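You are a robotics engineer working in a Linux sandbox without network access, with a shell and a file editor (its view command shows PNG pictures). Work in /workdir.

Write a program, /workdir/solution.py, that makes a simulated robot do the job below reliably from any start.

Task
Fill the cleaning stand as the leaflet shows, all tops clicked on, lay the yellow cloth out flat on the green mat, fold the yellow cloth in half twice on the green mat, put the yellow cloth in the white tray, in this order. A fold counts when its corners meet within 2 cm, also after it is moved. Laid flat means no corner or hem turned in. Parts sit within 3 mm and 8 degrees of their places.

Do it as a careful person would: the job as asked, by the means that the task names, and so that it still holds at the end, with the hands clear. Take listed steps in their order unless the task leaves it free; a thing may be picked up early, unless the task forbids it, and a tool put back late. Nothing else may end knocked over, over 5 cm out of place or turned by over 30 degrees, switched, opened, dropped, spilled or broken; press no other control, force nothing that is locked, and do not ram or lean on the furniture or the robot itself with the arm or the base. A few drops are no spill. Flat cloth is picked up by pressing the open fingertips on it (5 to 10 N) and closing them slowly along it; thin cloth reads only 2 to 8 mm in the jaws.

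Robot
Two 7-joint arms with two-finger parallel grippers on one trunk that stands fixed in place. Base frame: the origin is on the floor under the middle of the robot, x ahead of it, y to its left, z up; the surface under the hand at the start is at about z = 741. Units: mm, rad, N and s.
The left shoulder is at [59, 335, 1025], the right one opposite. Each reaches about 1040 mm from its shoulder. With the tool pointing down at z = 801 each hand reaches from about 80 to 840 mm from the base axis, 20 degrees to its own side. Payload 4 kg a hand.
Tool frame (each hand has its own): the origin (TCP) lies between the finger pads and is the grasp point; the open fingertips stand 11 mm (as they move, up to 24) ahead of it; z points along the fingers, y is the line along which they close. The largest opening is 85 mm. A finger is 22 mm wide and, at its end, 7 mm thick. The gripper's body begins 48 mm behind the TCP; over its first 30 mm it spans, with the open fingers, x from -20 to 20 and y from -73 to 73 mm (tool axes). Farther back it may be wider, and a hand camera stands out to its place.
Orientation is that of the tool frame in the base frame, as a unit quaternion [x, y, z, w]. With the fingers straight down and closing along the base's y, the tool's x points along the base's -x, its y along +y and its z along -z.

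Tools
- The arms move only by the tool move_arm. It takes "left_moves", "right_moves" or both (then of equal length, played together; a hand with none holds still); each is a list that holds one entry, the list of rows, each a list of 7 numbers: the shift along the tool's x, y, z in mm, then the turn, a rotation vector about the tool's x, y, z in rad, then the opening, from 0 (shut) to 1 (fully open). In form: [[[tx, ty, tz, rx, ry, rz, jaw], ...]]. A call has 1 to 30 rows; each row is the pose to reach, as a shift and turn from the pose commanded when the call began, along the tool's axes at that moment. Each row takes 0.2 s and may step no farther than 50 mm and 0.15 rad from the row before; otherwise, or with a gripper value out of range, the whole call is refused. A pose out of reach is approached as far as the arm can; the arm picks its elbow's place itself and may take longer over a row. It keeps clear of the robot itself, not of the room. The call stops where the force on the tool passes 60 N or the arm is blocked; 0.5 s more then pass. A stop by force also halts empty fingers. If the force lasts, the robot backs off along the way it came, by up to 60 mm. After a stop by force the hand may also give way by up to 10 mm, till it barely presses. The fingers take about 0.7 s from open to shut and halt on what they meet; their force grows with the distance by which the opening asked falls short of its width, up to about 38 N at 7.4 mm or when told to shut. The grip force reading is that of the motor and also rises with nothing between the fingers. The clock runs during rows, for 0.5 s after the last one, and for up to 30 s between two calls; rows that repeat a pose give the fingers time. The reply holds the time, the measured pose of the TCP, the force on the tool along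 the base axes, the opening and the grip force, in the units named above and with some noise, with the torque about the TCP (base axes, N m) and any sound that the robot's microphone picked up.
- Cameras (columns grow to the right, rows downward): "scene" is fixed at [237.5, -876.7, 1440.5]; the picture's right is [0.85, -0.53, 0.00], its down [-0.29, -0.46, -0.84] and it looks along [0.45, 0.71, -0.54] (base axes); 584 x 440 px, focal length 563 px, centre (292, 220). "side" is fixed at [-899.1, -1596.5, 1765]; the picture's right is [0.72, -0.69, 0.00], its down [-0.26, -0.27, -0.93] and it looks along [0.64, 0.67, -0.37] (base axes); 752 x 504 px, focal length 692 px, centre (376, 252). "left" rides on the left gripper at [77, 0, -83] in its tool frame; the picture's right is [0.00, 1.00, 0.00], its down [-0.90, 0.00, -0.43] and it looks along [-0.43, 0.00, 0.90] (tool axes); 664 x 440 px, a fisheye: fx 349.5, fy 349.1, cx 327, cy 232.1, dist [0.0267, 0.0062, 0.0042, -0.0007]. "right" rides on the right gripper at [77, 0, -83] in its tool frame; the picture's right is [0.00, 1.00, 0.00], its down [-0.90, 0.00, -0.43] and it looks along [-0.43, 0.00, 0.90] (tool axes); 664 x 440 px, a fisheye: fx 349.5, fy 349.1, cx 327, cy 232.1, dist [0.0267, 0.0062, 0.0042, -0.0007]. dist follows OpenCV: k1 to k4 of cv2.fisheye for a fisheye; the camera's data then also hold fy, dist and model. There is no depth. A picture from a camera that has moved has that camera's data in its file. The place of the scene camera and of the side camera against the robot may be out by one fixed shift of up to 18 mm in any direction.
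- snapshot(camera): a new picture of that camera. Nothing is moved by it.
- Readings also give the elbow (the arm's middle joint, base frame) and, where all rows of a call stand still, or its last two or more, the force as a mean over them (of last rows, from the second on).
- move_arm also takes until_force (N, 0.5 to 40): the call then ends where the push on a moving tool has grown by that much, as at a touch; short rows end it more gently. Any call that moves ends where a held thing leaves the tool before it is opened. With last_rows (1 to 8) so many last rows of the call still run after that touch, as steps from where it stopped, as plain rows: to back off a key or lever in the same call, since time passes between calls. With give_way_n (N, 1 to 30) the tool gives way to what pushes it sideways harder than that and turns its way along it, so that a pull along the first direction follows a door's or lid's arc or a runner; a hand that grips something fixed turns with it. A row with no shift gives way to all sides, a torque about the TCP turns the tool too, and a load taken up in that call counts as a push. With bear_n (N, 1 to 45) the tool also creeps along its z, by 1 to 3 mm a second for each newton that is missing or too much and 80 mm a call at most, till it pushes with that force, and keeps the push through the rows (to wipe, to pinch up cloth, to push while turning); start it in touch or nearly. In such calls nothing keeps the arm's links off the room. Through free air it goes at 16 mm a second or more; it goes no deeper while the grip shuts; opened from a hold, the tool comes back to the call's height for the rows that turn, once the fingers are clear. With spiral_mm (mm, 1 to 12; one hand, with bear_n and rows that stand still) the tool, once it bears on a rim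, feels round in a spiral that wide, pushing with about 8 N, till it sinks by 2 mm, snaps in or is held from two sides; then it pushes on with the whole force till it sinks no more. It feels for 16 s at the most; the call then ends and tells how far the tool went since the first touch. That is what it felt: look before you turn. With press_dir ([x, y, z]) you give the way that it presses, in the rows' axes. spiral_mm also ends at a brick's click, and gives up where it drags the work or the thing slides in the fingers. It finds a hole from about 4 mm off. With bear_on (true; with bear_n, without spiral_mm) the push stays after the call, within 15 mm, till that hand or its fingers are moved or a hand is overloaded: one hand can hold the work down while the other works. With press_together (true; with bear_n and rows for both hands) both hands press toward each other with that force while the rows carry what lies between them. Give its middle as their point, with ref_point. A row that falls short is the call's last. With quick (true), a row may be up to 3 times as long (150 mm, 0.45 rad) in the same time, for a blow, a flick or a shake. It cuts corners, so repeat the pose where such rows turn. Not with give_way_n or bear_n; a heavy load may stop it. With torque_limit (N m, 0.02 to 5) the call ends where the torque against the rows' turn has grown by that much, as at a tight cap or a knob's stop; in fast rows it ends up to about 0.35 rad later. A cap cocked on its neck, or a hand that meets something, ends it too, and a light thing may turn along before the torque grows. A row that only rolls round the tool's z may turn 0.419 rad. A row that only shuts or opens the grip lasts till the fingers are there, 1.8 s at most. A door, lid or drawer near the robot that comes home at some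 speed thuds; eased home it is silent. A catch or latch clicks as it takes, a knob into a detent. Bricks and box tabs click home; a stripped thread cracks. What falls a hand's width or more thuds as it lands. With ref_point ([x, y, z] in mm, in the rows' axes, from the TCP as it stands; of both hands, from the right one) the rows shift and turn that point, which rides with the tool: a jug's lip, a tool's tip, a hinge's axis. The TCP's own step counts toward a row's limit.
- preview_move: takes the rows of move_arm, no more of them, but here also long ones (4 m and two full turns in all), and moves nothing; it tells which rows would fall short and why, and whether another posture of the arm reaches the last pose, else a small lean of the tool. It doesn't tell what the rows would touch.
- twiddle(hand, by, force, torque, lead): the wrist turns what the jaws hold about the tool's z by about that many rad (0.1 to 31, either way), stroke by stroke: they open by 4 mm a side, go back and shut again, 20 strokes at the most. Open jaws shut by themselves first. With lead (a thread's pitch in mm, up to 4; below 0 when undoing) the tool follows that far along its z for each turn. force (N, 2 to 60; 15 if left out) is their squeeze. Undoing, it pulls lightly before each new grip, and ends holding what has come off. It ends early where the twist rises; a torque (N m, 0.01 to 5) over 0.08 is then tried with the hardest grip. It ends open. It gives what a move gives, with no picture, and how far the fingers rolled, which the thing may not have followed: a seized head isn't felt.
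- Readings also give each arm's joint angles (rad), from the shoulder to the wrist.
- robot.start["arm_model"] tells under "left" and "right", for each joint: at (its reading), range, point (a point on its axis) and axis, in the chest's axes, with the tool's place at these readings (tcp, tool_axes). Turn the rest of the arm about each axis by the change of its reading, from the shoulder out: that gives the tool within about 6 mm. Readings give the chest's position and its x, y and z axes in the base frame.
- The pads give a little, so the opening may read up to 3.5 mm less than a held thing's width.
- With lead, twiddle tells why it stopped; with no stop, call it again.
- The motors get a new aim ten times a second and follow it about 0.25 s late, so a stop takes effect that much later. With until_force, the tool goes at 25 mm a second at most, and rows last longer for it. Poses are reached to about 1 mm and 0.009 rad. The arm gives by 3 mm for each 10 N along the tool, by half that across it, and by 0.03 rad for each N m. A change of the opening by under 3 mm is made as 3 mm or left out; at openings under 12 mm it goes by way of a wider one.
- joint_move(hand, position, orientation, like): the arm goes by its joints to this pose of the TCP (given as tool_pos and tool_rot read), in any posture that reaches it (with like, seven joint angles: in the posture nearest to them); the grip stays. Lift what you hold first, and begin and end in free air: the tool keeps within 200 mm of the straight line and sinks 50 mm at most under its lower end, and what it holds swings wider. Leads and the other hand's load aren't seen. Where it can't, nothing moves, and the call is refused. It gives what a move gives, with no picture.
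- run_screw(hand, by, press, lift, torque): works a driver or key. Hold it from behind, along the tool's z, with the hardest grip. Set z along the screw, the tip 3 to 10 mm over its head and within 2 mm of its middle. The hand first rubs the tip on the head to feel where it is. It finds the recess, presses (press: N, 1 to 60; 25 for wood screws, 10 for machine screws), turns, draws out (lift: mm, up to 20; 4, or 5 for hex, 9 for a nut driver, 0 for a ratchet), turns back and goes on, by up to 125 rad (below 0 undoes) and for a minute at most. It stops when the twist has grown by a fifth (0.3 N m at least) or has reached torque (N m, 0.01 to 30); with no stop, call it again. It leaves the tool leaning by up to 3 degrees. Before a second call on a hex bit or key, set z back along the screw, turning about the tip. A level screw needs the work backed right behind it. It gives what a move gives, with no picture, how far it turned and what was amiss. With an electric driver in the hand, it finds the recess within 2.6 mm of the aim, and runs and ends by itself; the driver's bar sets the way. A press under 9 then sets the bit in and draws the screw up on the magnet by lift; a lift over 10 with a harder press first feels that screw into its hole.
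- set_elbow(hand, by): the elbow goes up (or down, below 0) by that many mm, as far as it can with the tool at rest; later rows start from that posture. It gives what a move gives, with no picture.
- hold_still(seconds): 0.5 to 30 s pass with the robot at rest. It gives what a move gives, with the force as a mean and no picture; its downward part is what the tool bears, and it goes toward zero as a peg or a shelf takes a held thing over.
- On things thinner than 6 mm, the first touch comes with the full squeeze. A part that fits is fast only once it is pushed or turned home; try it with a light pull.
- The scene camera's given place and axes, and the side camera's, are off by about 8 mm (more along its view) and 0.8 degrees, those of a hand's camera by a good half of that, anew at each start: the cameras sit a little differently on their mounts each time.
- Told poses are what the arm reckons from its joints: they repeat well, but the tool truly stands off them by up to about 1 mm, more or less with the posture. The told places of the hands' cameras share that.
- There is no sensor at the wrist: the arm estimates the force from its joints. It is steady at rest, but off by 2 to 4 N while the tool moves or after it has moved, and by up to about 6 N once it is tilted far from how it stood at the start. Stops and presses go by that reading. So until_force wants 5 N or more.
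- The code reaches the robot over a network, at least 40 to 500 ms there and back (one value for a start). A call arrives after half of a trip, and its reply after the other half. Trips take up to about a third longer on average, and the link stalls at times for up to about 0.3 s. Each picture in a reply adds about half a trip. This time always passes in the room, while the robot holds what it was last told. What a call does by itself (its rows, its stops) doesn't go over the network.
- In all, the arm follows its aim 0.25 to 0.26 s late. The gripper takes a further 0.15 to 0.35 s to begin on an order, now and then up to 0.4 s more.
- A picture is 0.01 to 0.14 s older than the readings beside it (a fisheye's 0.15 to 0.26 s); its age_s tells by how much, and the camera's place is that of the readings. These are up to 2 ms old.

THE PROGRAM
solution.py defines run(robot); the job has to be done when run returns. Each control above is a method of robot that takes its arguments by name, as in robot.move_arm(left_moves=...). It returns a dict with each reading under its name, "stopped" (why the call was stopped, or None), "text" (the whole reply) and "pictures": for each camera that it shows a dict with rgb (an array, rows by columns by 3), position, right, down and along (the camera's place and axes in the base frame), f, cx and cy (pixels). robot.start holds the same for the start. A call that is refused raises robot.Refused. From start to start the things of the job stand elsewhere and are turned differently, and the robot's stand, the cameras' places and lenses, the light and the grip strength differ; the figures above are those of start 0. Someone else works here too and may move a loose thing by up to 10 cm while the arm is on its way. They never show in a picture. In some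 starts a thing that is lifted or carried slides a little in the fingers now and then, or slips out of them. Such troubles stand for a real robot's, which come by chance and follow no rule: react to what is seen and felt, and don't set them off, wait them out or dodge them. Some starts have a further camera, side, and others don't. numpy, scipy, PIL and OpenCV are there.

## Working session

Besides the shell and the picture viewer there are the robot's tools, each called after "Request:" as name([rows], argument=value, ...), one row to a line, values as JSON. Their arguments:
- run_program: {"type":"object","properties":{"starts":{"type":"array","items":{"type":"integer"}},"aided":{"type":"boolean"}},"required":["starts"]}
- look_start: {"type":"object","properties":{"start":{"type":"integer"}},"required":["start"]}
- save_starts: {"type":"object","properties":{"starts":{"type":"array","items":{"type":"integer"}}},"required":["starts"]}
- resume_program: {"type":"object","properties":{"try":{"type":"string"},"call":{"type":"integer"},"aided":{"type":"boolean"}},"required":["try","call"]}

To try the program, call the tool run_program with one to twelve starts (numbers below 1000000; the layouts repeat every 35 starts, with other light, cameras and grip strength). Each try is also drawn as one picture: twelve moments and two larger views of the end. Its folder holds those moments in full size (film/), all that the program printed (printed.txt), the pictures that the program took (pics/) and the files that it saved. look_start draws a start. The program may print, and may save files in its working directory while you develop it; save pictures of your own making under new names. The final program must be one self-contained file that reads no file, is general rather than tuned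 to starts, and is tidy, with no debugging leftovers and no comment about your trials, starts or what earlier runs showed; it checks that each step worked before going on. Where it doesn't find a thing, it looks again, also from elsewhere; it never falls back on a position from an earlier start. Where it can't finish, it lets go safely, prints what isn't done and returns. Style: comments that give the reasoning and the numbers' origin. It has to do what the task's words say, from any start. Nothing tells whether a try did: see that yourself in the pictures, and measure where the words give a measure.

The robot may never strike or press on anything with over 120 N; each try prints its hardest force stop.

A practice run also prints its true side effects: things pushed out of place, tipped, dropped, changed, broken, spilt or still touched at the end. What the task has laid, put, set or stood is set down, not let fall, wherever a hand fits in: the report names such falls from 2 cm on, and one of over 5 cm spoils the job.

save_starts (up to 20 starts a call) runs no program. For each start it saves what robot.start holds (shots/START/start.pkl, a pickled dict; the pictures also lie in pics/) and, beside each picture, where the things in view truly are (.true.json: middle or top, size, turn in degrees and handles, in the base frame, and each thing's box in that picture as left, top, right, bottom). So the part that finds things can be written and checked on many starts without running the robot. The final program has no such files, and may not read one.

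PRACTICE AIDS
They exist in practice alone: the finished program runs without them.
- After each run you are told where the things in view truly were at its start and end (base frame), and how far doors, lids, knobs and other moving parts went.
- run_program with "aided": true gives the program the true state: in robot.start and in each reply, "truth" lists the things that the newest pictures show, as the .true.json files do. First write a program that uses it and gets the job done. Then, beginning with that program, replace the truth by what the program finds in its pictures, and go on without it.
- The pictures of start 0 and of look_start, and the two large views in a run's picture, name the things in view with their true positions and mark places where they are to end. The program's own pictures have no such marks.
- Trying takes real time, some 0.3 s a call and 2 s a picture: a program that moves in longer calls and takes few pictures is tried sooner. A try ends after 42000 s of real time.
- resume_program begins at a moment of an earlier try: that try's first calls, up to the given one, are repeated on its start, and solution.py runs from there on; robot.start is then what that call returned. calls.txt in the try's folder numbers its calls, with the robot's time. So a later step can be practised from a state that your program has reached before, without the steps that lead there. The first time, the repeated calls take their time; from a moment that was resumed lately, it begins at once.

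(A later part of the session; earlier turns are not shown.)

Request:
run_program(starts=[62,63,64,67,68,69,70,71,76,77,78,95], aided=true)

```text
start 62: the program ran to its end; ended at 1232 s after 541 calls; force stops 0; side effects: none; picture: runs/074_start62/film.png
truly, at the start (base frame, mm): screen spray bottle middle [545.0, 510.0, 782.0], turned 120.0 degrees; dust blower bulb middle [614.0, 278.0, 778.0], turned 90.0 degrees; glue remover bottle middle [459.0, 281.0, 772.0], turned 53.0 degrees; swab tube middle [430.0, 418.0, 775.0], turned 6.0 degrees; lens brush middle [581.0, 343.0, 772.0], turned -90.0 degrees; spray cap middle [527.0, 310.0, 751.0], turned 107.0 degrees; blower nozzle middle [530.0, 367.0, 746.0], turned 91.0 degrees; dropper cap middle [481.0, 418.0, 746.0], turned 18.0 degrees; swab cap middle [552.0, 250.0, 747.0], turned 144.0 degrees; yellow cloth middle [538.0, -331.0, 756.0], its own corners [[619.0, -307.0, 738.0], [587.0, -388.0, 739.0], [445.0, -349.0, 738.0], [489.0, -244.0, 738.0]], 26% lying open; green mat top [643.0, -2.0, 740.0], turned -89.0 degrees; tray top [773.0, -364.0, 742.0], turned -101.0 degrees; cleaning stand middle [711.0, 329.0, 753.0], turned -89.0 degrees; white tray middle [773.0, -364.0, 750.0], turned -101.0 degrees
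truly, at the end (base frame, mm): screen spray bottle middle [710.0, 405.0, 790.0], turned 118.0 degrees; dust blower bulb middle [711.0, 352.0, 786.0], turned 86.0 degrees; glue remover bottle middle [711.0, 304.0, 780.0], turned 53.0 degrees; swab tube middle [711.0, 269.0, 783.0], turned 5.0 degrees; lens brush middle [711.0, 239.0, 780.0], turned -90.0 degrees; spray cap middle [710.0, 405.0, 825.0], turned 106.0 degrees; blower nozzle middle [711.0, 352.0, 840.0], turned -101.0 degrees; dropper cap middle [711.0, 304.0, 808.0], turned -103.0 degrees; swab cap middle [711.0, 269.0, 815.0], turned 144.0 degrees; yellow cloth middle [767.0, -357.0, 745.0], its own corners [[709.0, -279.0, 742.0], [706.0, -280.0, 748.0], [705.0, -277.0, 746.0], [709.0, -277.0, 744.0]], 26% lying open; green mat top [643.0, -2.0, 740.0], turned -89.0 degrees; tray top [773.0, -364.0, 742.0], turned -101.0 degrees; teal mailer left inner wall middle [585.0, -614.0, 739.0], turned to 0.0 degrees (shut 90.0, open 0.0); teal mailer left front ear middle [486.0, -698.0, 739.0], turned to -0.0 degrees (shut 90.0, open 0.0); teal mailer left wall top middle [585.0, -651.0, 739.0], turned to 0.0 degrees (shut 90.0, open 0.0); teal mailer left outer wall middle [586.0, -689.0, 739.0], turned to 0.0 degrees (shut 90.0, open 0.0)
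truly, parts that move: teal mailer left inner wall turns from 90 (shut) to 0 (open) degrees: 0 at the start, 0 to 0 on the way, 0 at the end; teal mailer left front ear turns from 90 (shut) to 0 (open) degrees: -0 at the start, -0 to -0 on the way, -0 at the end; teal mailer left wall top turns from 90 (shut) to 0 (open) degrees: 0 at the start, 0 to 0 on the way, 0 at the end; teal mailer left outer wall turns from 90 (shut) to 0 (open) degrees: 0 at the start, 0 to 0 on the way, 0 at the end; teal mailer left back ear turns from 90 (shut) to 0 (open) degrees: 0 at the start, 0 to 0 on the way, 0 at the end; teal mailer left lid wing turns from 90 (shut) to 0 (open) degrees: 0 at the start, 0 to 0 on the way, 0 at the end
real 3056 s; Done.

start 63: the program ran to its end; ended at 1665 s after 672 calls; force stops 0; side effects: none; picture: runs/074_start63/film.png
truly, at the start (base frame, mm): screen spray bottle middle [507.0, 320.0, 794.0], turned -172.0 degrees; dust blower bulb middle [643.0, 497.0, 790.0], turned 62.0 degrees; glue remover bottle middle [489.0, 378.0, 783.0], turned 20.0 degrees; swab tube middle [513.0, 591.0, 786.0], turned 7.0 degrees; lens brush middle [533.0, 377.0, 784.0], turned -110.0 degrees; spray cap middle [555.0, 422.0, 762.0], turned 27.0 degrees; blower nozzle middle [600.0, 420.0, 757.0], turned -99.0 degrees; dropper cap middle [430.0, 408.0, 758.0], turned -12.0 degrees; swab cap middle [620.0, 331.0, 758.0], turned -19.0 degrees; yellow cloth middle [556.0, -256.0, 766.0], its own corners [[627.0, -203.0, 750.0], [643.0, -284.0, 750.0], [490.0, -321.0, 750.0], [459.0, -178.0, 750.0]], 32% lying open; green mat top [636.0, 101.0, 751.0], turned -92.0 degrees; tray top [833.0, -263.0, 753.0], turned -75.0 degrees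; cleaning stand middle [718.0, 428.0, 764.0], turned -92.0 degrees
truly, at the end (base frame, mm): screen spray bottle middle [720.0, 504.0, 801.0], turned 177.0 degrees; dust blower bulb middle [719.0, 451.0, 798.0], turned 84.0 degrees; glue remover bottle middle [718.0, 404.0, 791.0], turned -25.0 degrees; swab tube middle [715.0, 369.0, 794.0], turned 10.0 degrees; lens brush middle [714.0, 338.0, 792.0], turned -109.0 degrees; spray cap middle [720.0, 504.0, 836.0], turned 73.0 degrees; blower nozzle middle [719.0, 451.0, 851.0], turned -107.0 degrees; dropper cap middle [718.0, 404.0, 820.0], turned -85.0 degrees; swab cap middle [715.0, 369.0, 826.0], turned -17.0 degrees; yellow cloth middle [827.0, -261.0, 756.0], its own corners [[746.0, -215.0, 762.0], [741.0, -212.0, 758.0], [743.0, -215.0, 756.0], [737.0, -215.0, 754.0]], 27% lying open; green mat top [636.0, 101.0, 751.0], turned -92.0 degrees; tray top [833.0, -263.0, 753.0], turned -75.0 degrees; teal mailer left front ear middle [446.0, -587.0, 751.0], turned to -0.0 degrees (shut 90.0, open 0.0); teal mailer left inner wall middle [549.0, -508.0, 751.0], turned to 0.0 degrees (shut 90.0, open 0.0); teal mailer left wall top middle [548.0, -545.0, 751.0], turned to 0.0 degrees (shut 90.0, open 0.0); teal mailer left outer wall middle [546.0, -583.0, 751.0], turned to 0.0 degrees (shut 90.0, open 0.0)
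truly, parts that move: teal mailer left front ear turns from 90 (shut) to 0 (open) degrees: -0 at the start, -0 to -0 on the way, -0 at the end; teal mailer left inner wall turns from 90 (shut) to 0 (open) degrees: 0 at the start, 0 to 0 on the way, 0 at the end; teal mailer left wall top turns from 90 (shut) to 0 (open) degrees: 0 at the start, 0 to 0 on the way, 0 at the end; teal mailer left outer wall turns from 90 (shut) to 0 (open) degrees: 0 at the start, 0 to 0 on the way, 0 at the end; teal mailer front wall turns from 90 (shut) to 0 (open) degrees: 0 at the start, 0 to 0 on the way, 0 at the end; teal mailer left back ear turns from 90 (shut) to 0 (open) degrees: 0 at the start, 0 to 0 on the way, 0 at the end; teal mailer left lid wing turns from 90 (shut) to 0 (open) degrees: 0 at the start, 0 to 0 on the way, 0 at the end
real 4999 s; Done.

start 64: the program ran to its end; ended at 1270 s after 595 calls; force stops 0; side effects: none; picture: runs/074_start64/film.png
truly, at the start (base frame, mm): screen spray bottle middle [560.0, 422.0, 792.0], turned -122.0 degrees; dust blower bulb middle [367.0, 205.0, 788.0], turned 138.0 degrees; glue remover bottle middle [454.0, 434.0, 782.0], turned 0.0 degrees; swab tube middle [522.0, 200.0, 785.0], turned -94.0 degrees; lens brush middle [425.0, 263.0, 782.0], turned -134.0 degrees; spray cap middle [603.0, 248.0, 761.0], turned 43.0 degrees; blower nozzle middle [588.0, 331.0, 756.0], turned 163.0 degrees; dropper cap middle [470.0, 222.0, 756.0], turned 84.0 degrees; swab cap middle [470.0, 387.0, 757.0], turned -40.0 degrees; yellow cloth middle [444.0, -417.0, 764.0], its own corners [[529.0, -385.0, 749.0], [506.0, -467.0, 749.0], [374.0, -437.0, 749.0], [349.0, -326.0, 749.0]], 31% lying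 open; green mat top [570.0, -34.0, 750.0], turned -96.0 degrees; tray top [756.0, -412.0, 752.0], turned -107.0 degrees; white tray middle [756.0, -412.0, 760.0], turned -107.0 degrees; cleaning stand middle [675.0, 287.0, 763.0], turned -96.0 degrees
truly, at the end (base frame, mm): screen spray bottle middle [684.0, 362.0, 800.0], turned -123.0 degrees; dust blower bulb middle [678.0, 309.0, 796.0], turned 141.0 degrees; glue remover bottle middle [672.0, 262.0, 790.0], turned -2.0 degrees; swab tube middle [668.0, 227.0, 793.0], turned -94.0 degrees; lens brush middle [664.0, 197.0, 790.0], turned -131.0 degrees; spray cap middle [684.0, 362.0, 835.0], turned 41.0 degrees; blower nozzle middle [678.0, 309.0, 850.0], turned -112.0 degrees; dropper cap middle [672.0, 262.0, 818.0], turned 71.0 degrees; swab cap middle [668.0, 227.0, 825.0], turned -41.0 degrees; yellow cloth middle [731.0, -401.0, 760.0], its own corners [[678.0, -326.0, 753.0], [689.0, -320.0, 758.0], [691.0, -318.0, 755.0], [677.0, -322.0, 755.0]], 25% lying open; green mat top [570.0, -34.0, 750.0], turned -96.0 degrees; tray top [757.0, -414.0, 752.0], turned -107.0 degrees; teal mailer left inner wall middle [440.0, -635.0, 749.0], turned to 0.0 degrees (shut 90.0, open 0.0); teal mailer left wall top middle [436.0, -672.0, 749.0], turned to 0.0 degrees (shut 90.0, open 0.0); teal mailer left outer wall middle [432.0, -710.0, 749.0], turned to 0.0 degrees (shut 90.0, open 0.0); teal mailer left front ear middle [332.0, -707.0, 749.0], turned to -0.0 degrees (shut 90.0, open 0.0)
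truly, parts that move: teal mailer left inner wall turns from 90 (shut) to 0 (open) degrees: 0 at the start, 0 to 0 on the way, 0 at the end; teal mailer left wall top turns from 90 (shut) to 0 (open) degrees: 0 at the start, 0 to 0 on the way, 0 at the end; teal mailer left outer wall turns from 90 (shut) to 0 (open) degrees: 0 at the start, 0 to 0 on the way, 0 at the end; teal mailer left front ear turns from 90 (shut) to 0 (open) degrees: -0 at the start, -0 to -0 on the way, -0 at the end; teal mailer left back ear turns from 90 (shut) to 0 (open) degrees: 0 at the start, 0 to 0 on the way, 0 at the end; teal mailer left lid wing turns from 90 (shut) to 0 (open) degrees: 0 at the start, 0 to 0 on the way, 0 at the end
real 3433 s; Done.

start 67: the program ran to its end; ended at 1536 s after 632 calls; force stops 0; side effects: none; picture: runs/074_start67/film.png
truly, at the start (base frame, mm): screen spray bottle middle [593.0, 341.0, 775.0], turned 99.0 degrees; dust blower bulb middle [525.0, 439.0, 771.0], turned -130.0 degrees; glue remover bottle middle [457.0, 368.0, 765.0], turned 56.0 degrees; swab tube middle [595.0, 527.0, 768.0], turned -78.0 degrees; lens brush middle [542.0, 376.0, 765.0], turned -104.0 degrees; spray cap middle [526.0, 291.0, 744.0], turned 118.0 degrees; blower nozzle middle [395.0, 513.0, 739.0], turned 133.0 degrees; dropper cap middle [454.0, 299.0, 739.0], turned -128.0 degrees; swab cap middle [536.0, 505.0, 740.0], turned -34.0 degrees; yellow cloth middle [614.0, -365.0, 750.0], its own corners [[692.0, -355.0, 741.0], [657.0, -426.0, 733.0], [547.0, -355.0, 733.0], [625.0, -260.0, 734.0]], 24% lying open; green mat top [661.0, 55.0, 733.0], turned -84.0 degrees; tray top [869.0, -291.0, 735.0], turned -93.0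 degrees; cleaning stand middle [694.0, 391.0, 746.0], turned -84.0 degrees
truly, at the end (base frame, mm): screen spray bottle middle [685.0, 467.0, 783.0], turned 98.0 degrees; dust blower bulb middle [691.0, 414.0, 779.0], turned -131.0 degrees; glue remover bottle middle [696.0, 367.0, 773.0], turned 55.0 degrees; swab tube middle [700.0, 332.0, 776.0], turned -77.0 degrees; lens brush middle [704.0, 302.0, 773.0], turned -104.0 degrees; spray cap middle [685.0, 467.0, 818.0], turned 118.0 degrees; blower nozzle middle [692.0, 414.0, 833.0], turned -98.0 degrees; dropper cap middle [696.0, 367.0, 801.0], turned -1.0 degrees; swab cap middle [700.0, 332.0, 808.0], turned -35.0 degrees; yellow cloth middle [870.0, -279.0, 738.0], its own corners [[812.0, -196.0, 742.0], [812.0, -206.0, 744.0], [814.0, -199.0, 736.0], [813.0, -198.0, 738.0]], 26% lying open; green mat top [661.0, 55.0, 733.0], turned -84.0 degrees; tray top [869.0, -291.0, 735.0], turned -93.0 degrees; teal mailer left front ear middle [576.0, -654.0, 732.0], turned to -0.0 degrees (shut 90.0, open 0.0); teal mailer left inner wall middle [666.0, -560.0, 732.0], turned to 0.0 degrees (shut 90.0, open 0.0); teal mailer left wall top middle [670.0, -597.0, 732.0], turned to 0.0 degrees (shut 90.0, open 0.0); teal mailer left outer wall middle [674.0, -635.0, 732.0], turned to 0.0 degrees (shut 90.0, open 0.0)
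truly, parts that move: teal mailer left front ear turns from 90 (shut) to 0 (open) degrees: -0 at the start, -0 to -0 on the way, -0 at the end; teal mailer left inner wall turns from 90 (shut) to 0 (open) degrees: 0 at the start, 0 to 0 on the way, 0 at the end; teal mailer left wall top turns from 90 (shut) to 0 (open) degrees: 0 at the start, 0 to 0 on the way, 0 at the end; teal mailer left outer wall turns from 90 (shut) to 0 (open) degrees: 0 at the start, 0 to 0 on the way, 0 at the end; teal mailer left back ear turns from 90 (shut) to 0 (open) degrees: 0 at the start, 0 to 0 on the way, 0 at the end; teal mailer left lid wing turns from 90 (shut) to 0 (open) degrees: 0 at the start, 0 to 0 on the way, 0 at the end
real 4194 s; Done.

start 68: the program ran to its end; ended at 1600 s after 705 calls; force stops 0; side effects: none; picture: runs/074_start68/film.png
truly, at the start (base frame, mm): screen spray bottle middle [467.0, 250.0, 782.0], turned 106.0 degrees; dust blower bulb middle [557.0, 433.0, 778.0], turned -5.0 degrees; glue remover bottle middle [591.0, 252.0, 771.0], turned -16.0 degrees; swab tube middle [411.0, 246.0, 747.0], turned 5.0 degrees; lens brush middle [375.0, 246.0, 772.0], turned -68.0 degrees; spray cap middle [342.0, 424.0, 750.0], turned -7.0 degrees; blower nozzle middle [483.0, 391.0, 745.0], turned -107.0 degrees; dropper cap middle [394.0, 306.0, 746.0], turned 123.0 degrees; swab cap middle [546.0, 319.0, 746.0], turned 100.0 degrees; yellow cloth middle [488.0, -317.0, 754.0], its own corners [[574.0, -292.0, 738.0], [544.0, -372.0, 739.0], [419.0, -341.0, 738.0], [420.0, -204.0, 738.0]], 32% lying open; green mat top [591.0, 12.0, 740.0], turned -87.0 degrees; tray top [843.0, -313.0, 741.0], turned -92.0 degrees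; cleaning stand middle [642.0, 345.0, 752.0], turned -87.0 degrees; leaflet middle [904.0, 177.0, 870.0], turned -86.0 degrees
truly, at the end (base frame, mm): screen spray bottle middle [637.0, 421.0, 789.0], turned 106.0 degrees; dust blower bulb middle [640.0, 368.0, 786.0], turned -26.0 degrees; glue remover bottle middle [642.0, 320.0, 779.0], turned -108.0 degrees; swab tube middle [644.0, 285.0, 782.0], turned -149.0 degrees; lens brush middle [646.0, 256.0, 780.0], turned -68.0 degrees; spray cap middle [637.0, 421.0, 825.0], turned -17.0 degrees; swab cap middle [644.0, 285.0, 815.0], turned 100.0 degrees; yellow cloth middle [823.0, -313.0, 745.0], its own corners [[743.0, -252.0, 743.0], [741.0, -255.0, 744.0], [746.0, -259.0, 755.0], [741.0, -258.0, 743.0]], 26% lying open; green mat top [591.0, 12.0, 740.0], turned -87.0 degrees; tray top [843.0, -313.0, 741.0], turned -92.0 degrees; teal mailer left inner wall middle [563.0, -603.0, 739.0], turned to 0.0 degrees (shut 90.0, open 0.0); teal mailer left front ear middle [469.0, -692.0, 739.0], turned to -0.0 degrees (shut 90.0, open 0.0); teal mailer left wall top middle [565.0, -640.0, 739.0], turned to 0.0 degrees (shut 90.0, open 0.0); teal mailer left outer wall middle [568.0, -678.0, 739.0], turned to 0.0 degrees (shut 90.0, open 0.0); cleaning stand middle [642.0, 344.0, 752.0], turned -87.0 degrees
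truly, parts that move: teal mailer left inner wall turns from 90 (shut) to 0 (open) degrees: 0 at the start, 0 to 0 on the way, 0 at the end; teal mailer left front ear turns from 90 (shut) to 0 (open) degrees: -0 at the start, -0 to -0 on the way, -0 at the end; teal mailer left wall top turns from 90 (shut) to 0 (open) degrees: 0 at the start, 0 to 0 on the way, 0 at the end; teal mailer left outer wall turns from 90 (shut) to 0 (open) degrees: 0 at the start, 0 to 0 on the way, 0 at the end; teal mailer left back ear turns from 90 (shut) to 0 (open) degrees: 0 at the start, 0 to 0 on the way, 0 at the end; teal mailer left lid wing turns from 90 (shut) to 0 (open) degrees: 0 at the start, 0 to 0 on the way, 0 at the end
real 5344 s; Done.

start 69: the program ran to its end; ended at 1359 s after 543 calls; force stops 0; side effects: none; picture: runs/074_start69/film.png
truly, at the start (base frame, mm): screen spray bottle middle [358.0, 433.0, 785.0], turned 78.0 degrees; dust blower bulb middle [351.0, 515.0, 782.0], turned 54.0 degrees; glue remover bottle middle [548.0, 365.0, 775.0], turned -46.0 degrees; swab tube middle [351.0, 345.0, 778.0], turned 133.0 degrees; lens brush middle [415.0, 354.0, 776.0], turned -101.0 degrees; spray cap middle [429.0, 510.0, 754.0], turned 168.0 degrees; blower nozzle middle [544.0, 459.0, 749.0], turned -99.0 degrees; dropper cap middle [487.0, 334.0, 750.0], turned 158.0 degrees; swab cap middle [424.0, 394.0, 750.0], turned -18.0 degrees; yellow cloth middle [528.0, -239.0, 759.0], its own corners [[609.0, -187.0, 742.0], [599.0, -276.0, 743.0], [468.0, -269.0, 743.0], [416.0, -164.0, 742.0]], 30% lying open; green mat top [576.0, 101.0, 743.0], turned -85.0 degrees; tray top [802.0, -235.0, 745.0], turned -68.0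 degrees; cleaning stand middle [619.0, 436.0, 756.0], turned -85.0 degrees
truly, at the end (base frame, mm): screen spray bottle middle [612.0, 511.0, 793.0], turned 78.0 degrees; dust blower bulb middle [618.0, 458.0, 790.0], turned 54.0 degrees; glue remover bottle middle [620.0, 410.0, 783.0], turned -47.0 degrees; swab tube middle [623.0, 375.0, 786.0], turned 156.0 degrees; lens brush middle [625.0, 345.0, 784.0], turned -101.0 degrees; spray cap middle [612.0, 511.0, 828.0], turned 169.0 degrees; blower nozzle middle [618.0, 458.0, 843.0], turned 80.0 degrees; dropper cap middle [620.0, 410.0, 812.0], turned 78.0 degrees; swab cap middle [623.0, 375.0, 818.0], turned -17.0 degrees; yellow cloth middle [797.0, -233.0, 751.0], its own corners [[716.0, -188.0, 746.0], [710.0, -186.0, 753.0], [709.0, -186.0, 751.0], [713.0, -186.0, 748.0]], 25% lying open; green mat top [576.0, 101.0, 743.0], turned -85.0 degrees; tray top [802.0, -235.0, 745.0], turned -68.0 degrees; teal mailer left front ear middle [469.0, -605.0, 743.0], turned to -0.0 degrees (shut 90.0, open 0.0); teal mailer left inner wall middle [562.0, -514.0, 743.0], turned to 0.0 degrees (shut 90.0, open 0.0); teal mailer left wall top middle [565.0, -551.0, 743.0], turned to 0.0 degrees (shut 90.0, open 0.0); teal mailer left outer wall middle [568.0, -589.0, 743.0], turned to 0.0 degrees (shut 90.0, open 0.0)
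truly, parts that move: teal mailer left front ear turns from 90 (shut) to 0 (open) degrees: -0 at the start, -0 to -0 on the way, -0 at the end; teal mailer left inner wall turns from 90 (shut) to 0 (open) degrees: 0 at the start, 0 to 0 on the way, 0 at the end; teal mailer left wall top turns from 90 (shut) to 0 (open) degrees: 0 at the start, 0 to 0 on the way, 0 at the end; teal mailer left outer wall turns from 90 (shut) to 0 (open) degrees: 0 at the start, 0 to 0 on the way, 0 at the end; teal mailer front wall turns from 90 (shut) to 0 (open) degrees: 0 at the start, 0 to 0 on the way, 0 at the end; teal mailer left back ear turns from 90 (shut) to 0 (open) degrees: 0 at the start, 0 to 0 on the way, 0 at the end; teal mailer left lid wing turns from 90 (shut) to 0 (open) degrees: 0 at the start, 0 to 0 on the way, 0 at the end
real 3725 s; Done.

start 70: the program ran to its end; ended at 1339 s after 595 calls; force stops 0; side effects: none; picture: runs/074_start70/film.png
truly, at the start (base frame, mm): screen spray bottle middle [447.0, 433.0, 792.0], turned -11.0 degrees; dust blower bulb middle [584.0, 410.0, 788.0], turned -148.0 degrees; glue remover bottle middle [454.0, 357.0, 782.0], turned -65.0 degrees; swab tube middle [455.0, 510.0, 785.0], turned -33.0 degrees; lens brush middle [438.0, 301.0, 782.0], turned -79.0 degrees; spray cap middle [518.0, 258.0, 761.0], turned 13.0 degrees; blower nozzle middle [590.0, 303.0, 756.0], turned -52.0 degrees; dropper cap middle [519.0, 337.0, 756.0], turned -89.0 degrees; swab cap middle [444.0, 253.0, 757.0], turned 75.0 degrees; yellow cloth middle [495.0, -374.0, 766.0], its own corners [[580.0, -338.0, 749.0], [553.0, -418.0, 749.0], [424.0, -395.0, 749.0], [416.0, -271.0, 749.0]], 29% lying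 open; green mat top [586.0, 11.0, 750.0], turned -93.0 degrees; tray top [771.0, -354.0, 752.0], turned -55.0 degrees; cleaning stand middle [675.0, 336.0, 763.0], turned -93.0 degrees
truly, at the end (base frame, mm): screen spray bottle middle [681.0, 412.0, 800.0], turned -11.0 degrees; dust blower bulb middle [678.0, 358.0, 796.0], turned -149.0 degrees; glue remover bottle middle [674.0, 311.0, 790.0], turned -64.0 degrees; swab tube middle [673.0, 276.0, 793.0], turned -34.0 degrees; lens brush middle [669.0, 246.0, 790.0], turned -79.0 degrees; spray cap middle [681.0, 412.0, 835.0], turned 13.0 degrees; blower nozzle middle [678.0, 358.0, 850.0], turned -97.0 degrees; dropper cap middle [674.0, 311.0, 818.0], turned -97.0 degrees; swab cap middle [673.0, 276.0, 825.0], turned 74.0 degrees; yellow cloth middle [767.0, -347.0, 756.0], its own corners [[764.0, -254.0, 753.0], [772.0, -249.0, 758.0], [772.0, -245.0, 755.0], [765.0, -251.0, 754.0]], 26% lying open; green mat top [586.0, 11.0, 750.0], turned -93.0 degrees; tray top [771.0, -354.0, 752.0], turned -55.0 degrees; teal mailer left inner wall middle [487.0, -596.0, 749.0], turned to 0.0 degrees (shut 90.0, open 0.0); teal mailer left wall top middle [485.0, -634.0, 749.0], turned to 0.0 degrees (shut 90.0, open 0.0); teal mailer left front ear middle [382.0, -674.0, 749.0], turned to -0.0 degrees (shut 90.0, open 0.0); teal mailer left outer wall middle [482.0, -671.0, 749.0], turned to 0.0 degrees (shut 90.0, open 0.0)
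truly, parts that move: teal mailer left inner wall turns from 90 (shut) to 0 (open) degrees: 0 at the start, 0 to 0 on the way, 0 at the end; teal mailer left wall top turns from 90 (shut) to 0 (open) degrees: 0 at the start, 0 to 0 on the way, 0 at the end; teal mailer left front ear turns from 90 (shut) to 0 (open) degrees: -0 at the start, -0 to -0 on the way, -0 at the end; teal mailer left outer wall turns from 90 (shut) to 0 (open) degrees: 0 at the start, 0 to 0 on the way, 0 at the end; teal mailer left back ear turns from 90 (shut) to 0 (open) degrees: 0 at the start, 0 to 0 on the way, 0 at the end; teal mailer left lid wing turns from 90 (shut) to 0 (open) degrees: 0 at the start, 0 to 0 on the way, 0 at the end
real 3517 s; Done.

start 71: the program ran to its end; ended at 1478 s after 578 calls; force stops 0; side effects: none; picture: runs/074_start71/film.png
truly, at the start (base frame, mm): screen spray bottle middle [509.0, 422.0, 791.0], turned -73.0 degrees; dust blower bulb middle [516.0, 265.0, 788.0], turned -130.0 degrees; glue remover bottle middle [427.0, 496.0, 781.0], turned 167.0 degrees; swab tube middle [544.0, 377.0, 784.0], turned -44.0 degrees; lens brush middle [588.0, 294.0, 782.0], turned -103.0 degrees; spray cap middle [601.0, 369.0, 760.0], turned -54.0 degrees; blower nozzle middle [567.0, 494.0, 755.0], turned -120.0 degrees; dropper cap middle [430.0, 265.0, 756.0], turned -1.0 degrees; swab cap middle [408.0, 319.0, 756.0], turned 169.0 degrees; yellow cloth middle [592.0, -299.0, 765.0], its own corners [[651.0, -238.0, 757.0], [662.0, -316.0, 749.0], [543.0, -359.0, 748.0], [497.0, -226.0, 748.0]], 28% lying open; green mat top [636.0, 48.0, 749.0], turned -83.0 degrees; tray top [946.0, -234.0, 751.0], turned -58.0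 degrees; cleaning stand middle [668.0, 384.0, 762.0], turned -83.0 degrees
truly, at the end (base frame, mm): screen spray bottle middle [658.0, 459.0, 799.0], turned -72.0 degrees; dust blower bulb middle [665.0, 407.0, 796.0], turned -139.0 degrees; glue remover bottle middle [671.0, 360.0, 789.0], turned 166.0 degrees; swab tube middle [675.0, 325.0, 792.0], turned -45.0 degrees; lens brush middle [678.0, 295.0, 790.0], turned -103.0 degrees; spray cap middle [658.0, 459.0, 834.0], turned -134.0 degrees; blower nozzle middle [665.0, 407.0, 849.0], turned 76.0 degrees; dropper cap middle [671.0, 360.0, 818.0], turned 84.0 degrees; swab cap middle [675.0, 325.0, 824.0], turned 171.0 degrees; yellow cloth middle [946.0, -238.0, 755.0], its own corners [[852.0, -205.0, 753.0], [853.0, -207.0, 755.0], [858.0, -208.0, 757.0], [849.0, -210.0, 752.0]], 26% lying open; green mat top [636.0, 48.0, 749.0], turned -83.0 degrees; tray top [946.0, -234.0, 751.0], turned -58.0 degrees; teal mailer left front ear middle [554.0, -661.0, 749.0], turned to -0.0 degrees (shut 90.0, open 0.0); teal mailer left inner wall middle [644.0, -567.0, 749.0], turned to 0.0 degrees (shut 90.0, open 0.0); teal mailer left wall top middle [648.0, -604.0, 749.0], turned to 0.0 degrees (shut 90.0, open 0.0); teal mailer left outer wall middle [652.0, -642.0, 749.0], turned to 0.0 degrees (shut 90.0, open 0.0)
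truly, parts that move: teal mailer left front ear turns from 90 (shut) to 0 (open) degrees: -0 at the start, -0 to -0 on the way, -0 at the end; teal mailer left inner wall turns from 90 (shut) to 0 (open) degrees: 0 at the start, 0 to 0 on the way, 0 at the end; teal mailer left wall top turns from 90 (shut) to 0 (open) degrees: 0 at the start, 0 to 0 on the way, 0 at the end; teal mailer left outer wall turns from 90 (shut) to 0 (open) degrees: 0 at the start, 0 to 0 on the way, 0 at the end; teal mailer left back ear turns from 90 (shut) to 0 (open) degrees: 0 at the start, 0 to 0 on the way, 0 at the end; teal mailer left lid wing turns from 90 (shut) to 0 (open) degrees: 0 at the start, 0 to 0 on the way, 0 at the end
real 3433 s; Done.

start 76: the program ran to its end; ended at 1164 s after 501 calls; force stops 1, the hardest at 61 N; side effects: none; picture: runs/074_start76/film.png
truly, at the start (base frame, mm): screen spray bottle middle [504.0, 434.0, 789.0], turned 89.0 degrees; dust blower bulb middle [366.0, 471.0, 785.0], turned 40.0 degrees; glue remover bottle middle [538.0, 341.0, 778.0], turned -165.0 degrees; swab tube middle [519.0, 384.0, 781.0], turned 31.0 degrees; lens brush middle [431.0, 240.0, 779.0], turned -79.0 degrees; spray cap middle [427.0, 297.0, 757.0], turned -102.0 degrees; blower nozzle middle [362.0, 274.0, 752.0], turned 88.0 degrees; dropper cap middle [523.0, 284.0, 753.0], turned -70.0 degrees; swab cap middle [436.0, 351.0, 753.0], turned -8.0 degrees; yellow cloth middle [480.0, -315.0, 762.0], its own corners [[561.0, -291.0, 754.0], [533.0, -370.0, 746.0], [409.0, -331.0, 745.0], [401.0, -211.0, 745.0]], 31% lying open; green mat top [581.0, 25.0, 746.0], turned -85.0 degrees; tray top [737.0, -344.0, 748.0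], turned -87.0 degrees; white tray middle [737.0, -344.0, 757.0], turned -87.0 degrees; cleaning stand middle [625.0, 359.0, 759.0], turned -85.0 degrees
truly, at the end (base frame, mm): screen spray bottle middle [619.0, 434.0, 796.0], turned 89.0 degrees; dust blower bulb middle [622.0, 380.0, 793.0], turned 39.0 degrees; glue remover bottle middle [627.0, 333.0, 786.0], turned -163.0 degrees; swab tube middle [629.0, 299.0, 789.0], turned 31.0 degrees; lens brush middle [631.0, 269.0, 787.0], turned -79.0 degrees; spray cap middle [619.0, 434.0, 832.0], turned -102.0 degrees; blower nozzle middle [622.0, 381.0, 847.0], turned 60.0 degrees; dropper cap middle [627.0, 333.0, 815.0], turned 75.0 degrees; swab cap middle [629.0, 299.0, 822.0], turned -9.0 degrees; yellow cloth middle [459.0, -10.0, 746.0], its own corners [[599.0, 67.0, 747.0], [319.0, 39.0, 729.0], [311.0, 50.0, 735.0], [601.0, 69.0, 749.0]], 51% lying open; green mat top [581.0, 25.0, 746.0], turned -85.0 degrees; tray top [737.0, -344.0, 748.0], turned -87.0 degrees; teal mailer left inner wall middle [566.0, -590.0, 746.0], turned to 0.0 degrees (shut 90.0, open 0.0); teal mailer left front ear middle [474.0, -681.0, 746.0], turned to -0.0 degrees (shut 90.0, open 0.0); teal mailer left wall top middle [569.0, -628.0, 746.0], turned to 0.0 degrees (shut 90.0, open 0.0); teal mailer left outer wall middle [572.0, -665.0, 746.0], turned to 0.0 degrees (shut 90.0, open 0.0)
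truly, parts that move: teal mailer left inner wall turns from 90 (shut) to 0 (open) degrees: 0 at the start, 0 to 0 on the way, 0 at the end; teal mailer left front ear turns from 90 (shut) to 0 (open) degrees: -0 at the start, -0 to -0 on the way, -0 at the end; teal mailer left wall top turns from 90 (shut) to 0 (open) degrees: 0 at the start, 0 to 0 on the way, 0 at the end; teal mailer left outer wall turns from 90 (shut) to 0 (open) degrees: 0 at the start, 0 to 0 on the way, 0 at the end; teal mailer left back ear turns from 90 (shut) to 0 (open) degrees: 0 at the start, 0 to 0 on the way, 0 at the end
real 3064 s; Not done: spread, fold and put away the yellow cloth. Reason: stopped (left hand): the force on the tool passed its limit at 61 N (the readings are from after the stop); the commanded pose is now the

start 77: the program ran to its end; ended at 1423 s after 569 calls; force stops 0; side effects: none; picture: runs/074_start77/film.png
truly, at the start (base frame, mm): screen spray bottle middle [621.0, 372.0, 788.0], turned 163.0 degrees; dust blower bulb middle [626.0, 457.0, 784.0], turned -68.0 degrees; glue remover bottle middle [438.0, 259.0, 778.0], turned 92.0 degrees; swab tube middle [626.0, 198.0, 781.0], turned 97.0 degrees; lens brush middle [630.0, 293.0, 778.0], turned -87.0 degrees; spray cap middle [587.0, 253.0, 757.0], turned -49.0 degrees; blower nozzle middle [473.0, 438.0, 752.0], turned -145.0 degrees; dropper cap middle [521.0, 296.0, 752.0], turned 121.0 degrees; swab cap middle [487.0, 380.0, 753.0], turned -73.0 degrees; yellow cloth middle [491.0, -365.0, 763.0], its own corners [[575.0, -359.0, 748.0], [523.0, -422.0, 744.0], [425.0, -369.0, 744.0], [451.0, -248.0, 746.0]], 29% lying open; green mat top [610.0, -22.0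, 746.0], turned -96.0 degrees; tray top [738.0, -401.0, 748.0], turned -107.0 degrees; cleaning stand middle [715.0, 299.0, 759.0], turned -96.0 degrees; white tray middle [738.0, -401.0, 756.0], turned -107.0 degrees
truly, at the end (base frame, mm): screen spray bottle middle [723.0, 373.0, 796.0], turned 161.0 degrees; dust blower bulb middle [716.0, 320.0, 792.0], turned -70.0 degrees; glue remover bottle middle [711.0, 272.0, 786.0], turned 90.0 degrees; swab tube middle [708.0, 238.0, 789.0], turned 95.0 degrees; lens brush middle [704.0, 208.0, 786.0], turned -88.0 degrees; spray cap middle [723.0, 373.0, 831.0], turned -47.0 degrees; dropper cap middle [711.0, 272.0, 814.0], turned -107.0 degrees; swab cap middle [708.0, 238.0, 821.0], turned -75.0 degrees; yellow cloth middle [729.0, -398.0, 752.0], its own corners [[678.0, -320.0, 748.0], [672.0, -319.0, 754.0], [670.0, -315.0, 750.0], [678.0, -314.0, 750.0]], 26% lying open; green mat top [610.0, -22.0, 746.0], turned -96.0 degrees; tray top [738.0, -401.0, 748.0], turned -107.0 degrees; teal mailer left inner wall middle [481.0, -624.0, 745.0], turned to 0.0 degrees (shut 90.0, open 0.0); teal mailer left wall top middle [477.0, -661.0, 745.0], turned to 0.0 degrees (shut 90.0, open 0.0); teal mailer left front ear middle [373.0, -696.0, 745.0], turned to -0.0 degrees (shut 90.0, open 0.0); teal mailer left outer wall middle [473.0, -698.0, 745.0], turned to 0.0 degrees (shut 90.0, open 0.0); teal mailer left back ear middle [572.0, -717.0, 745.0], turned to 0.0 degrees (shut 90.0, open 0.0)
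truly, parts that move: teal mailer left inner wall turns from 90 (shut) to 0 (open) degrees: 0 at the start, 0 to 0 on the way, 0 at the end; teal mailer left wall top turns from 90 (shut) to 0 (open) degrees: 0 at the start, 0 to 0 on the way, 0 at the end; teal mailer left front ear turns from 90 (shut) to 0 (open) degrees: -0 at the start, -0 to -0 on the way, -0 at the end; teal mailer left outer wall turns from 90 (shut) to 0 (open) degrees: 0 at the start, 0 to 0 on the way, 0 at the end; teal mailer left back ear turns from 90 (shut) to 0 (open) degrees: 0 at the start, 0 to 0 on the way, 0 at the end; teal mailer left lid wing turns from 90 (shut) to 0 (open) degrees: 0 at the start, 0 to 0 on the way, 0 at the end
real 3898 s; Done.

start 78: the program ran to its end; ended at 1449 s after 600 calls; force stops 0; side effects: none; picture: runs/074_start78/film.png
truly, at the start (base frame, mm): screen spray bottle middle [467.0, 432.0, 789.0], turned -62.0 degrees; dust blower bulb middle [555.0, 476.0, 785.0], turned -126.0 degrees; glue remover bottle middle [453.0, 381.0, 779.0], turned -95.0 degrees; swab tube middle [534.0, 419.0, 782.0], turned 174.0 degrees; lens brush middle [518.0, 337.0, 779.0], turned -111.0 degrees; spray cap middle [632.0, 564.0, 758.0], turned 165.0 degrees; blower nozzle middle [403.0, 457.0, 753.0], turned 156.0 degrees; dropper cap middle [428.0, 506.0, 753.0], turned -87.0 degrees; swab cap middle [401.0, 329.0, 754.0], turned 140.0 degrees; yellow cloth middle [404.0, -278.0, 762.0], its own corners [[491.0, -264.0, 754.0], [449.0, -336.0, 746.0], [324.0, -281.0, 746.0], [343.0, -167.0, 746.0]], 31% lying open; green mat top [584.0, 97.0, 747.0], turned -96.0 degrees; tray top [845.0, -239.0, 749.0], turned -84.0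 degrees; white tray middle [845.0, -239.0, 757.0], turned -84.0 degrees; cleaning stand middle [691.0, 417.0, 760.0], turned -96.0 degrees
truly, at the end (base frame, mm): screen spray bottle middle [699.0, 493.0, 797.0], turned -86.0 degrees; dust blower bulb middle [693.0, 440.0, 793.0], turned -123.0 degrees; glue remover bottle middle [687.0, 392.0, 787.0], turned -95.0 degrees; swab tube middle [684.0, 358.0, 790.0], turned 172.0 degrees; lens brush middle [680.0, 328.0, 787.0], turned -111.0 degrees; spray cap middle [699.0, 493.0, 832.0], turned 164.0 degrees; blower nozzle middle [693.0, 440.0, 847.0], turned 97.0 degrees; dropper cap middle [687.0, 392.0, 815.0], turned 96.0 degrees; swab cap middle [684.0, 358.0, 822.0], turned 140.0 degrees; yellow cloth middle [843.0, -237.0, 753.0], its own corners [[773.0, -172.0, 750.0], [768.0, -175.0, 757.0], [767.0, -169.0, 755.0], [774.0, -170.0, 751.0]], 26% lying open; green mat top [584.0, 97.0, 747.0], turned -96.0 degrees; tray top [845.0, -239.0, 749.0], turned -84.0 degrees; teal mailer left inner wall middle [452.0, -504.0, 746.0], turned to 0.0 degrees (shut 90.0, open 0.0); teal mailer left wall top middle [447.0, -541.0, 746.0], turned to 0.0 degrees (shut 90.0, open 0.0); teal mailer left outer wall middle [443.0, -578.0, 746.0], turned to 0.0 degrees (shut 90.0, open 0.0); teal mailer left front ear middle [343.0, -575.0, 746.0], turned to -0.0 degrees (shut 90.0, open 0.0)
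truly, parts that move: teal mailer left inner wall turns from 90 (shut) to 0 (open) degrees: 0 at the start, 0 to 0 on the way, 0 at the end; teal mailer left wall top turns from 90 (shut) to 0 (open) degrees: 0 at the start, 0 to 0 on the way, 0 at the end; teal mailer left outer wall turns from 90 (shut) to 0 (open) degrees: 0 at the start, 0 to 0 on the way, 0 at the end; teal mailer left front ear turns from 90 (shut) to 0 (open) degrees: -0 at the start, -0 to -0 on the way, -0 at the end; teal mailer left back ear turns from 90 (shut) to 0 (open) degrees: 0 at the start, 0 to 0 on the way, 0 at the end; teal mailer left lid wing turns from 90 (shut) to 0 (open) degrees: 0 at the start, 0 to 0 on the way, 0 at the end
real 2796 s; Done.

start 95: the program ran to its end; ended at 2137 s after 930 calls; force stops 0; side effects: none; picture: runs/074_start95/film.png
truly, at the start (base frame, mm): screen spray bottle middle [577.0, 452.0, 781.0], turned -69.0 degrees; dust blower bulb middle [643.0, 503.0, 777.0], turned 159.0 degrees; glue remover bottle middle [581.0, 504.0, 771.0], turned -66.0 degrees; swab tube middle [596.0, 287.0, 774.0], turned 99.0 degrees; lens brush middle [640.0, 390.0, 771.0], turned -78.0 degrees; spray cap middle [508.0, 492.0, 750.0], turned 171.0 degrees; blower nozzle middle [546.0, 401.0, 745.0], turned -166.0 degrees; dropper cap middle [543.0, 294.0, 746.0], turned 41.0 degrees; swab cap middle [674.0, 428.0, 746.0], turned -74.0 degrees; yellow cloth middle [638.0, -362.0, 756.0], its own corners [[722.0, -338.0, 738.0], [688.0, -415.0, 739.0], [544.0, -385.0, 744.0], [566.0, -260.0, 738.0]], 27% lying open; green mat top [699.0, 51.0, 739.0], turned -86.0 degrees; tray top [1023.0, -204.0, 741.0], turned -110.0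 degrees; cleaning stand middle [746.0, 385.0, 752.0], turned -86.0 degrees
truly, at the end (base frame, mm): screen spray bottle middle [739.0, 461.0, 789.0], turned -70.0 degrees; dust blower bulb middle [743.0, 408.0, 785.0], turned 122.0 degrees; glue remover bottle middle [747.0, 360.0, 779.0], turned -65.0 degrees; swab tube middle [750.0, 326.0, 782.0], turned 99.0 degrees; lens brush middle [751.0, 296.0, 779.0], turned -78.0 degrees; spray cap middle [739.0, 461.0, 824.0], turned 171.0 degrees; blower nozzle middle [743.0, 408.0, 839.0], turned -124.0 degrees; dropper cap middle [747.0, 360.0, 808.0], turned 75.0 degrees; swab cap middle [750.0, 326.0, 814.0], turned -143.0 degrees; yellow cloth middle [1054.0, -187.0, 747.0], its own corners [[997.0, -106.0, 742.0], [995.0, -107.0, 749.0], [990.0, -112.0, 750.0], [998.0, -135.0, 756.0]], 24% lying open; green mat top [699.0, 51.0, 739.0], turned -86.0 degrees; tray top [1023.0, -204.0, 741.0], turned -110.0 degrees; teal mailer left front ear middle [586.0, -654.0, 738.0], turned to -0.0 degrees (shut 90.0, open 0.0); teal mailer left inner wall middle [679.0, -564.0, 738.0], turned to 0.0 degrees (shut 90.0, open 0.0); teal mailer left wall top middle [682.0, -601.0, 738.0], turned to 0.0 degrees (shut 90.0, open 0.0); teal mailer left outer wall middle [685.0, -639.0, 738.0], turned to 0.0 degrees (shut 90.0, open 0.0)
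truly, parts that move: teal mailer left front ear turns from 90 (shut) to 0 (open) degrees: -0 at the start, -0 to -0 on the way, -0 at the end; teal mailer left inner wall turns from 90 (shut) to 0 (open) degrees: 0 at the start, 0 to 0 on the way, 0 at the end; teal mailer left wall top turns from 90 (shut) to 0 (open) degrees: 0 at the start, 0 to 0 on the way, 0 at the end; teal mailer left outer wall turns from 90 (shut) to 0 (open) degrees: 0 at the start, 0 to 0 on the way, 0 at the end; teal mailer left back ear turns from 90 (shut) to 0 (open) degrees: 0 at the start, 0 to 0 on the way, 0 at the end; teal mailer left lid wing turns from 90 (shut) to 0 (open) degrees: 0 at the start, 0 to 0 on the way, 0 at the end
real 7809 s; Not done: spread, fold and put away the yellow cloth. Reason: dev time limit.
```

```bash
cd /workdir && python3 dev/cs.py 74; tail -12 runs/074_start76/debug.txt | cut -c1-250
```

```text
62: stand(0 troubles) | .25#72 r2.4 l2.9 c290 r1.9 c335 l1.9 c312 .62#97 P2.4 .73#100 | .99#101 FLAT P2.4/2.4 | .49#107 oh27/27 R(2,3,0.97,0) F3.2:1.6/3.2:1.7 | .26#116 S12 R(2,9,0.96,0) E4.8 S12 | .25#122 S7 R(3,0.98,0.97,0) in-24 Done.
63: stand(1 troubles) | .31#81 r2.4 l1.9 c319 .50#92 !(no second corner lies open) r1.9 c319 l1.7 c338 .52#109 P4.1 !(the cloth is not in the fingers) r2.9 c311 l1.7 c328 .46#125 P1.9 .70#128 | .99#129 f1.6 P2.9/3.6 .77#135 | 1.01#136 FLAT P2.4/2.4 | .50#142 oh25/28 R(4,3,0.97,0) F2.9:14.4/2.9:9.4 | .27#151 S12 R(5,11,0.96,0) E5.3 S11 | .25#157 S12 R(2,2,0.98,0) in-27 Done.
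64: stand(1 troubles) | .30#80 r0.0 P1.9 l1.9 c306 .45#90 !(no second corner lies open) r1.9 c294 l1.5 c305 .60#106 P2.3 .78#109 | .99#110 FLAT P2.3/2.3 | .49#116 oh26/27 R(0.95,3,0.97,0) F3.0:2.5/4.2:0.3 !(e strip's end slipped from the fingers) | .49#120 oh28/27 R(0.48,2,0.97,0) F3.4:1.0/2.3:34.6 | .26#129 S10 R(3,6,0.97,0) E5.3 S9 | .25#135 S15 R(5,3,0.93,0) in-4 Done.
67: stand(2 troubles) | .23#85 r2.8 l1.9 c285 r1.6 c326 l1.9 c316 .56#108 P2.5 .78#111 | .99#112 FLAT P4.0/4.3 !(the cloth is not in the fingers) | .92#117 f-0.0 P4.7/2.8 .85#123 | 1.01#124 FLAT P2.5/2.5 | .49#130 oh26/28 R(2,3,0.96,1) F3.1:3.3/2.8:7.1 | .26#139 S9 R(7,6,0.96,0) E5.6 S9 | .25#145 S11 R(2,3,0.97,0) in-13 Done.
68: stand(0 troubles) | .31#72 r0.0 P2.3 l1.7 c323 .44#84 P2.6 .49#87 | .75#88 P2.3 l3.6 c166 r2.0 c375 l2.6 c314 r2.0 c336 l2.6 c315 r2.0 c345 l2.0 c324 .48#143 P2.3 .77#146 | 1.00#147 FLAT P2.3/2.3 | .49#153 oh29/25 R(0.97,2,0.97,0) F2.6:16.9/2.6:6.5 | .27#162 S14 R(4,13,0.95,0) E5.9 S13 | .25#168 S14 R(3,5,0.96,0) in-3 Done.
69: stand(0 troubles) | .29#73 r2.1 l2.1 c318 .48#83 !(no second corner lies open) r2.1 c309 l2.1 c308 .57#101 P2.1 .75#104 | 1.00#105 FLAT P2.3/2.3 | .49#111 oh29/28 R(-2,4,0.96,0) F3.1:1.7/3.1:3.2 | .26#120 S11 R(2,8,0.97,0) E4.0 S11 | .24#126 S10 R(4,2,0.92,0) in-23 Done.
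70: stand(1 troubles) | .29#83 r2.5 l1.9 c320 .49#95 !(no second corner lies open) r1.9 c317 l1.9 c301 .58#113 P2.5 .80#116 | .99#117 FLAT P2.5/2.5 | .49#123 oh27/28 R(-0.4,4,0.97,0) F3.7:0.9/2.8:3.0 | .26#132 S16 R(3,9,0.96,0) E4.7 S17 | .25#138 S12 R(0.51,1,0.96,0) in-18 Done.
71: stand(1 troubles) | .26#84 r2.3 l1.6 c303 .50#95 P2.3 .68#98 | .78#99 f1.3 P4.0/2.3 .80#105 | 1.00#106 FLAT P2.3/2.3 | .49#112 oh27/27 R(2,2,0.98,0) F3.2:2.4/2.3:40.8 | .26#121 S11 R(3,10,0.96,0) E5.6 S11 | .25#127 S11 R(5,2,0.96,0) in-19 Done.
76: stand(0 troubles) | .30#73 r0.0 P7.2 l2.0 c329 .49#84 !(no second corner lies open) r2.0 c314 l2.0 c328 .69#101 P2.0 .78#104 | .99#105 FLAT P2.3/2.3 | .49#111 oh28/30 R(-0.2,4,0.97,0) F3.2:18.3/2.3:42.0 !(e strip's end slipped from the fingers) NOT: commanded pose is now the measured one.
77: stand(1 troubles) | .28#80 r2.3 l2.1 c301 .50#91 !(no second corner lies open) r2.1 c335 l2.1 c311 .59#108 P2.1 .80#111 | 1.00#112 FLAT P2.3/2.3 | .49#118 oh27/28 R(-2,3,0.98,0) F2.8:18.4/3.2:3.6 | .26#127 S13 R(3,12,0.95,0) E4.4 S13 | .25#133 S9 R(8,3,0.94,0) in-17 Done.
78: stand(3 troubles) | .30#99 r0.0 P1.9 l1.9 c335 .51#110 P1.9 .74#113 | 1.00#114 FLAT P2.6/2.6 | .49#120 oh25/27 R(1,5,0.96,0) F3.2:3.8/2.9:3.4 | .26#129 S16 R(1,13,0.95,0) E5.8 S17 | .25#135 S10 R(7,2,0.95,0) in-20 Done.
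95: stand(1 troubles) | .27#82 r2.3 l2.0 c303 .44#91 P2.0 .79#94 | .99#95 FLAT P2.3/2.6 | .48#101 oh28/31 R(-4,2,0.97,0) F2.6:25.9/2.6:13.8 | .26#110 S17 R(0.68,15,0.94,0) P3.3 l2.6 c176 r3.6 c223 l38.3 c258 r3.3 c147 l3.6 c205 r3.6 c213 l2.6 c215 r3.3 c234 l2.3 c217 !(the cloth stays tangled) | .24#191 r2.6 l2.0 c206 r2.0 c322 l2.0 c302 .56#216 P3.3 .77#219 | .99#220 FLAT P2.3/2.3 | .48#226 oh31/30 R(-4,2,0.96,0) F2.6:19.6/3.3:2.4 | .26#235 S25 R(1,12,0.95,0) E4.0 S28 NOT:he yellow cloth. Reason: dev time limit.
[469|p110] abreast 131.5261491457813 [ 0.1  0.2 -1. ] [ 1.  -1.9 -1.2]
[470|p111] CLOTH hang [[114, 181, 56], [-178, 176, 45], [-179, 177, 45], [114, 190, 54]] 0.11 t 1073.5
[474|p111] slid (array([-255., -137.,   36.]), array([-0.4, -0.1,  0. ])) (array([   7., -138.,   37.]), array([-0.4, -1.6,  0.4])) None
[475|p111] ===== 1 1085.5
[480|p112] patch True 0.49 box [293. 153.] [149. 292. 149. 290.] [0.8 0.4 0.3 0.2]
[480|p112] CLOTH  [[21, 42, 1], [-260, 33, -25], [-268, 38, -15], [23, 43, 3]] 0.5 t 1100.6
[480|p112] overhangs [np.float64(28.473537473416492), np.float64(29.525417249487877)]
[480|p112] rectangle? [-0.23  4.34] 0.9705441081608859 0
[489|p114] faces [(3.2, 18.3), (2.3, 42.0)]
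[490|p115] CLOTH shut [[20, 41, 1], [-266, 26, 10], [-270, 41, 20], [23, 43, 3]] 0.51 t 1131.2
[492|p115] TROUBLE the strip's end slipped from the fingers
[497|p115] Not done: spread, fold and put away the yellow cloth. Reason: stopped (left hand): the force on the tool passed its limit at 61 N (the readings are from after the stop); the commanded pose is now the measured one.
```

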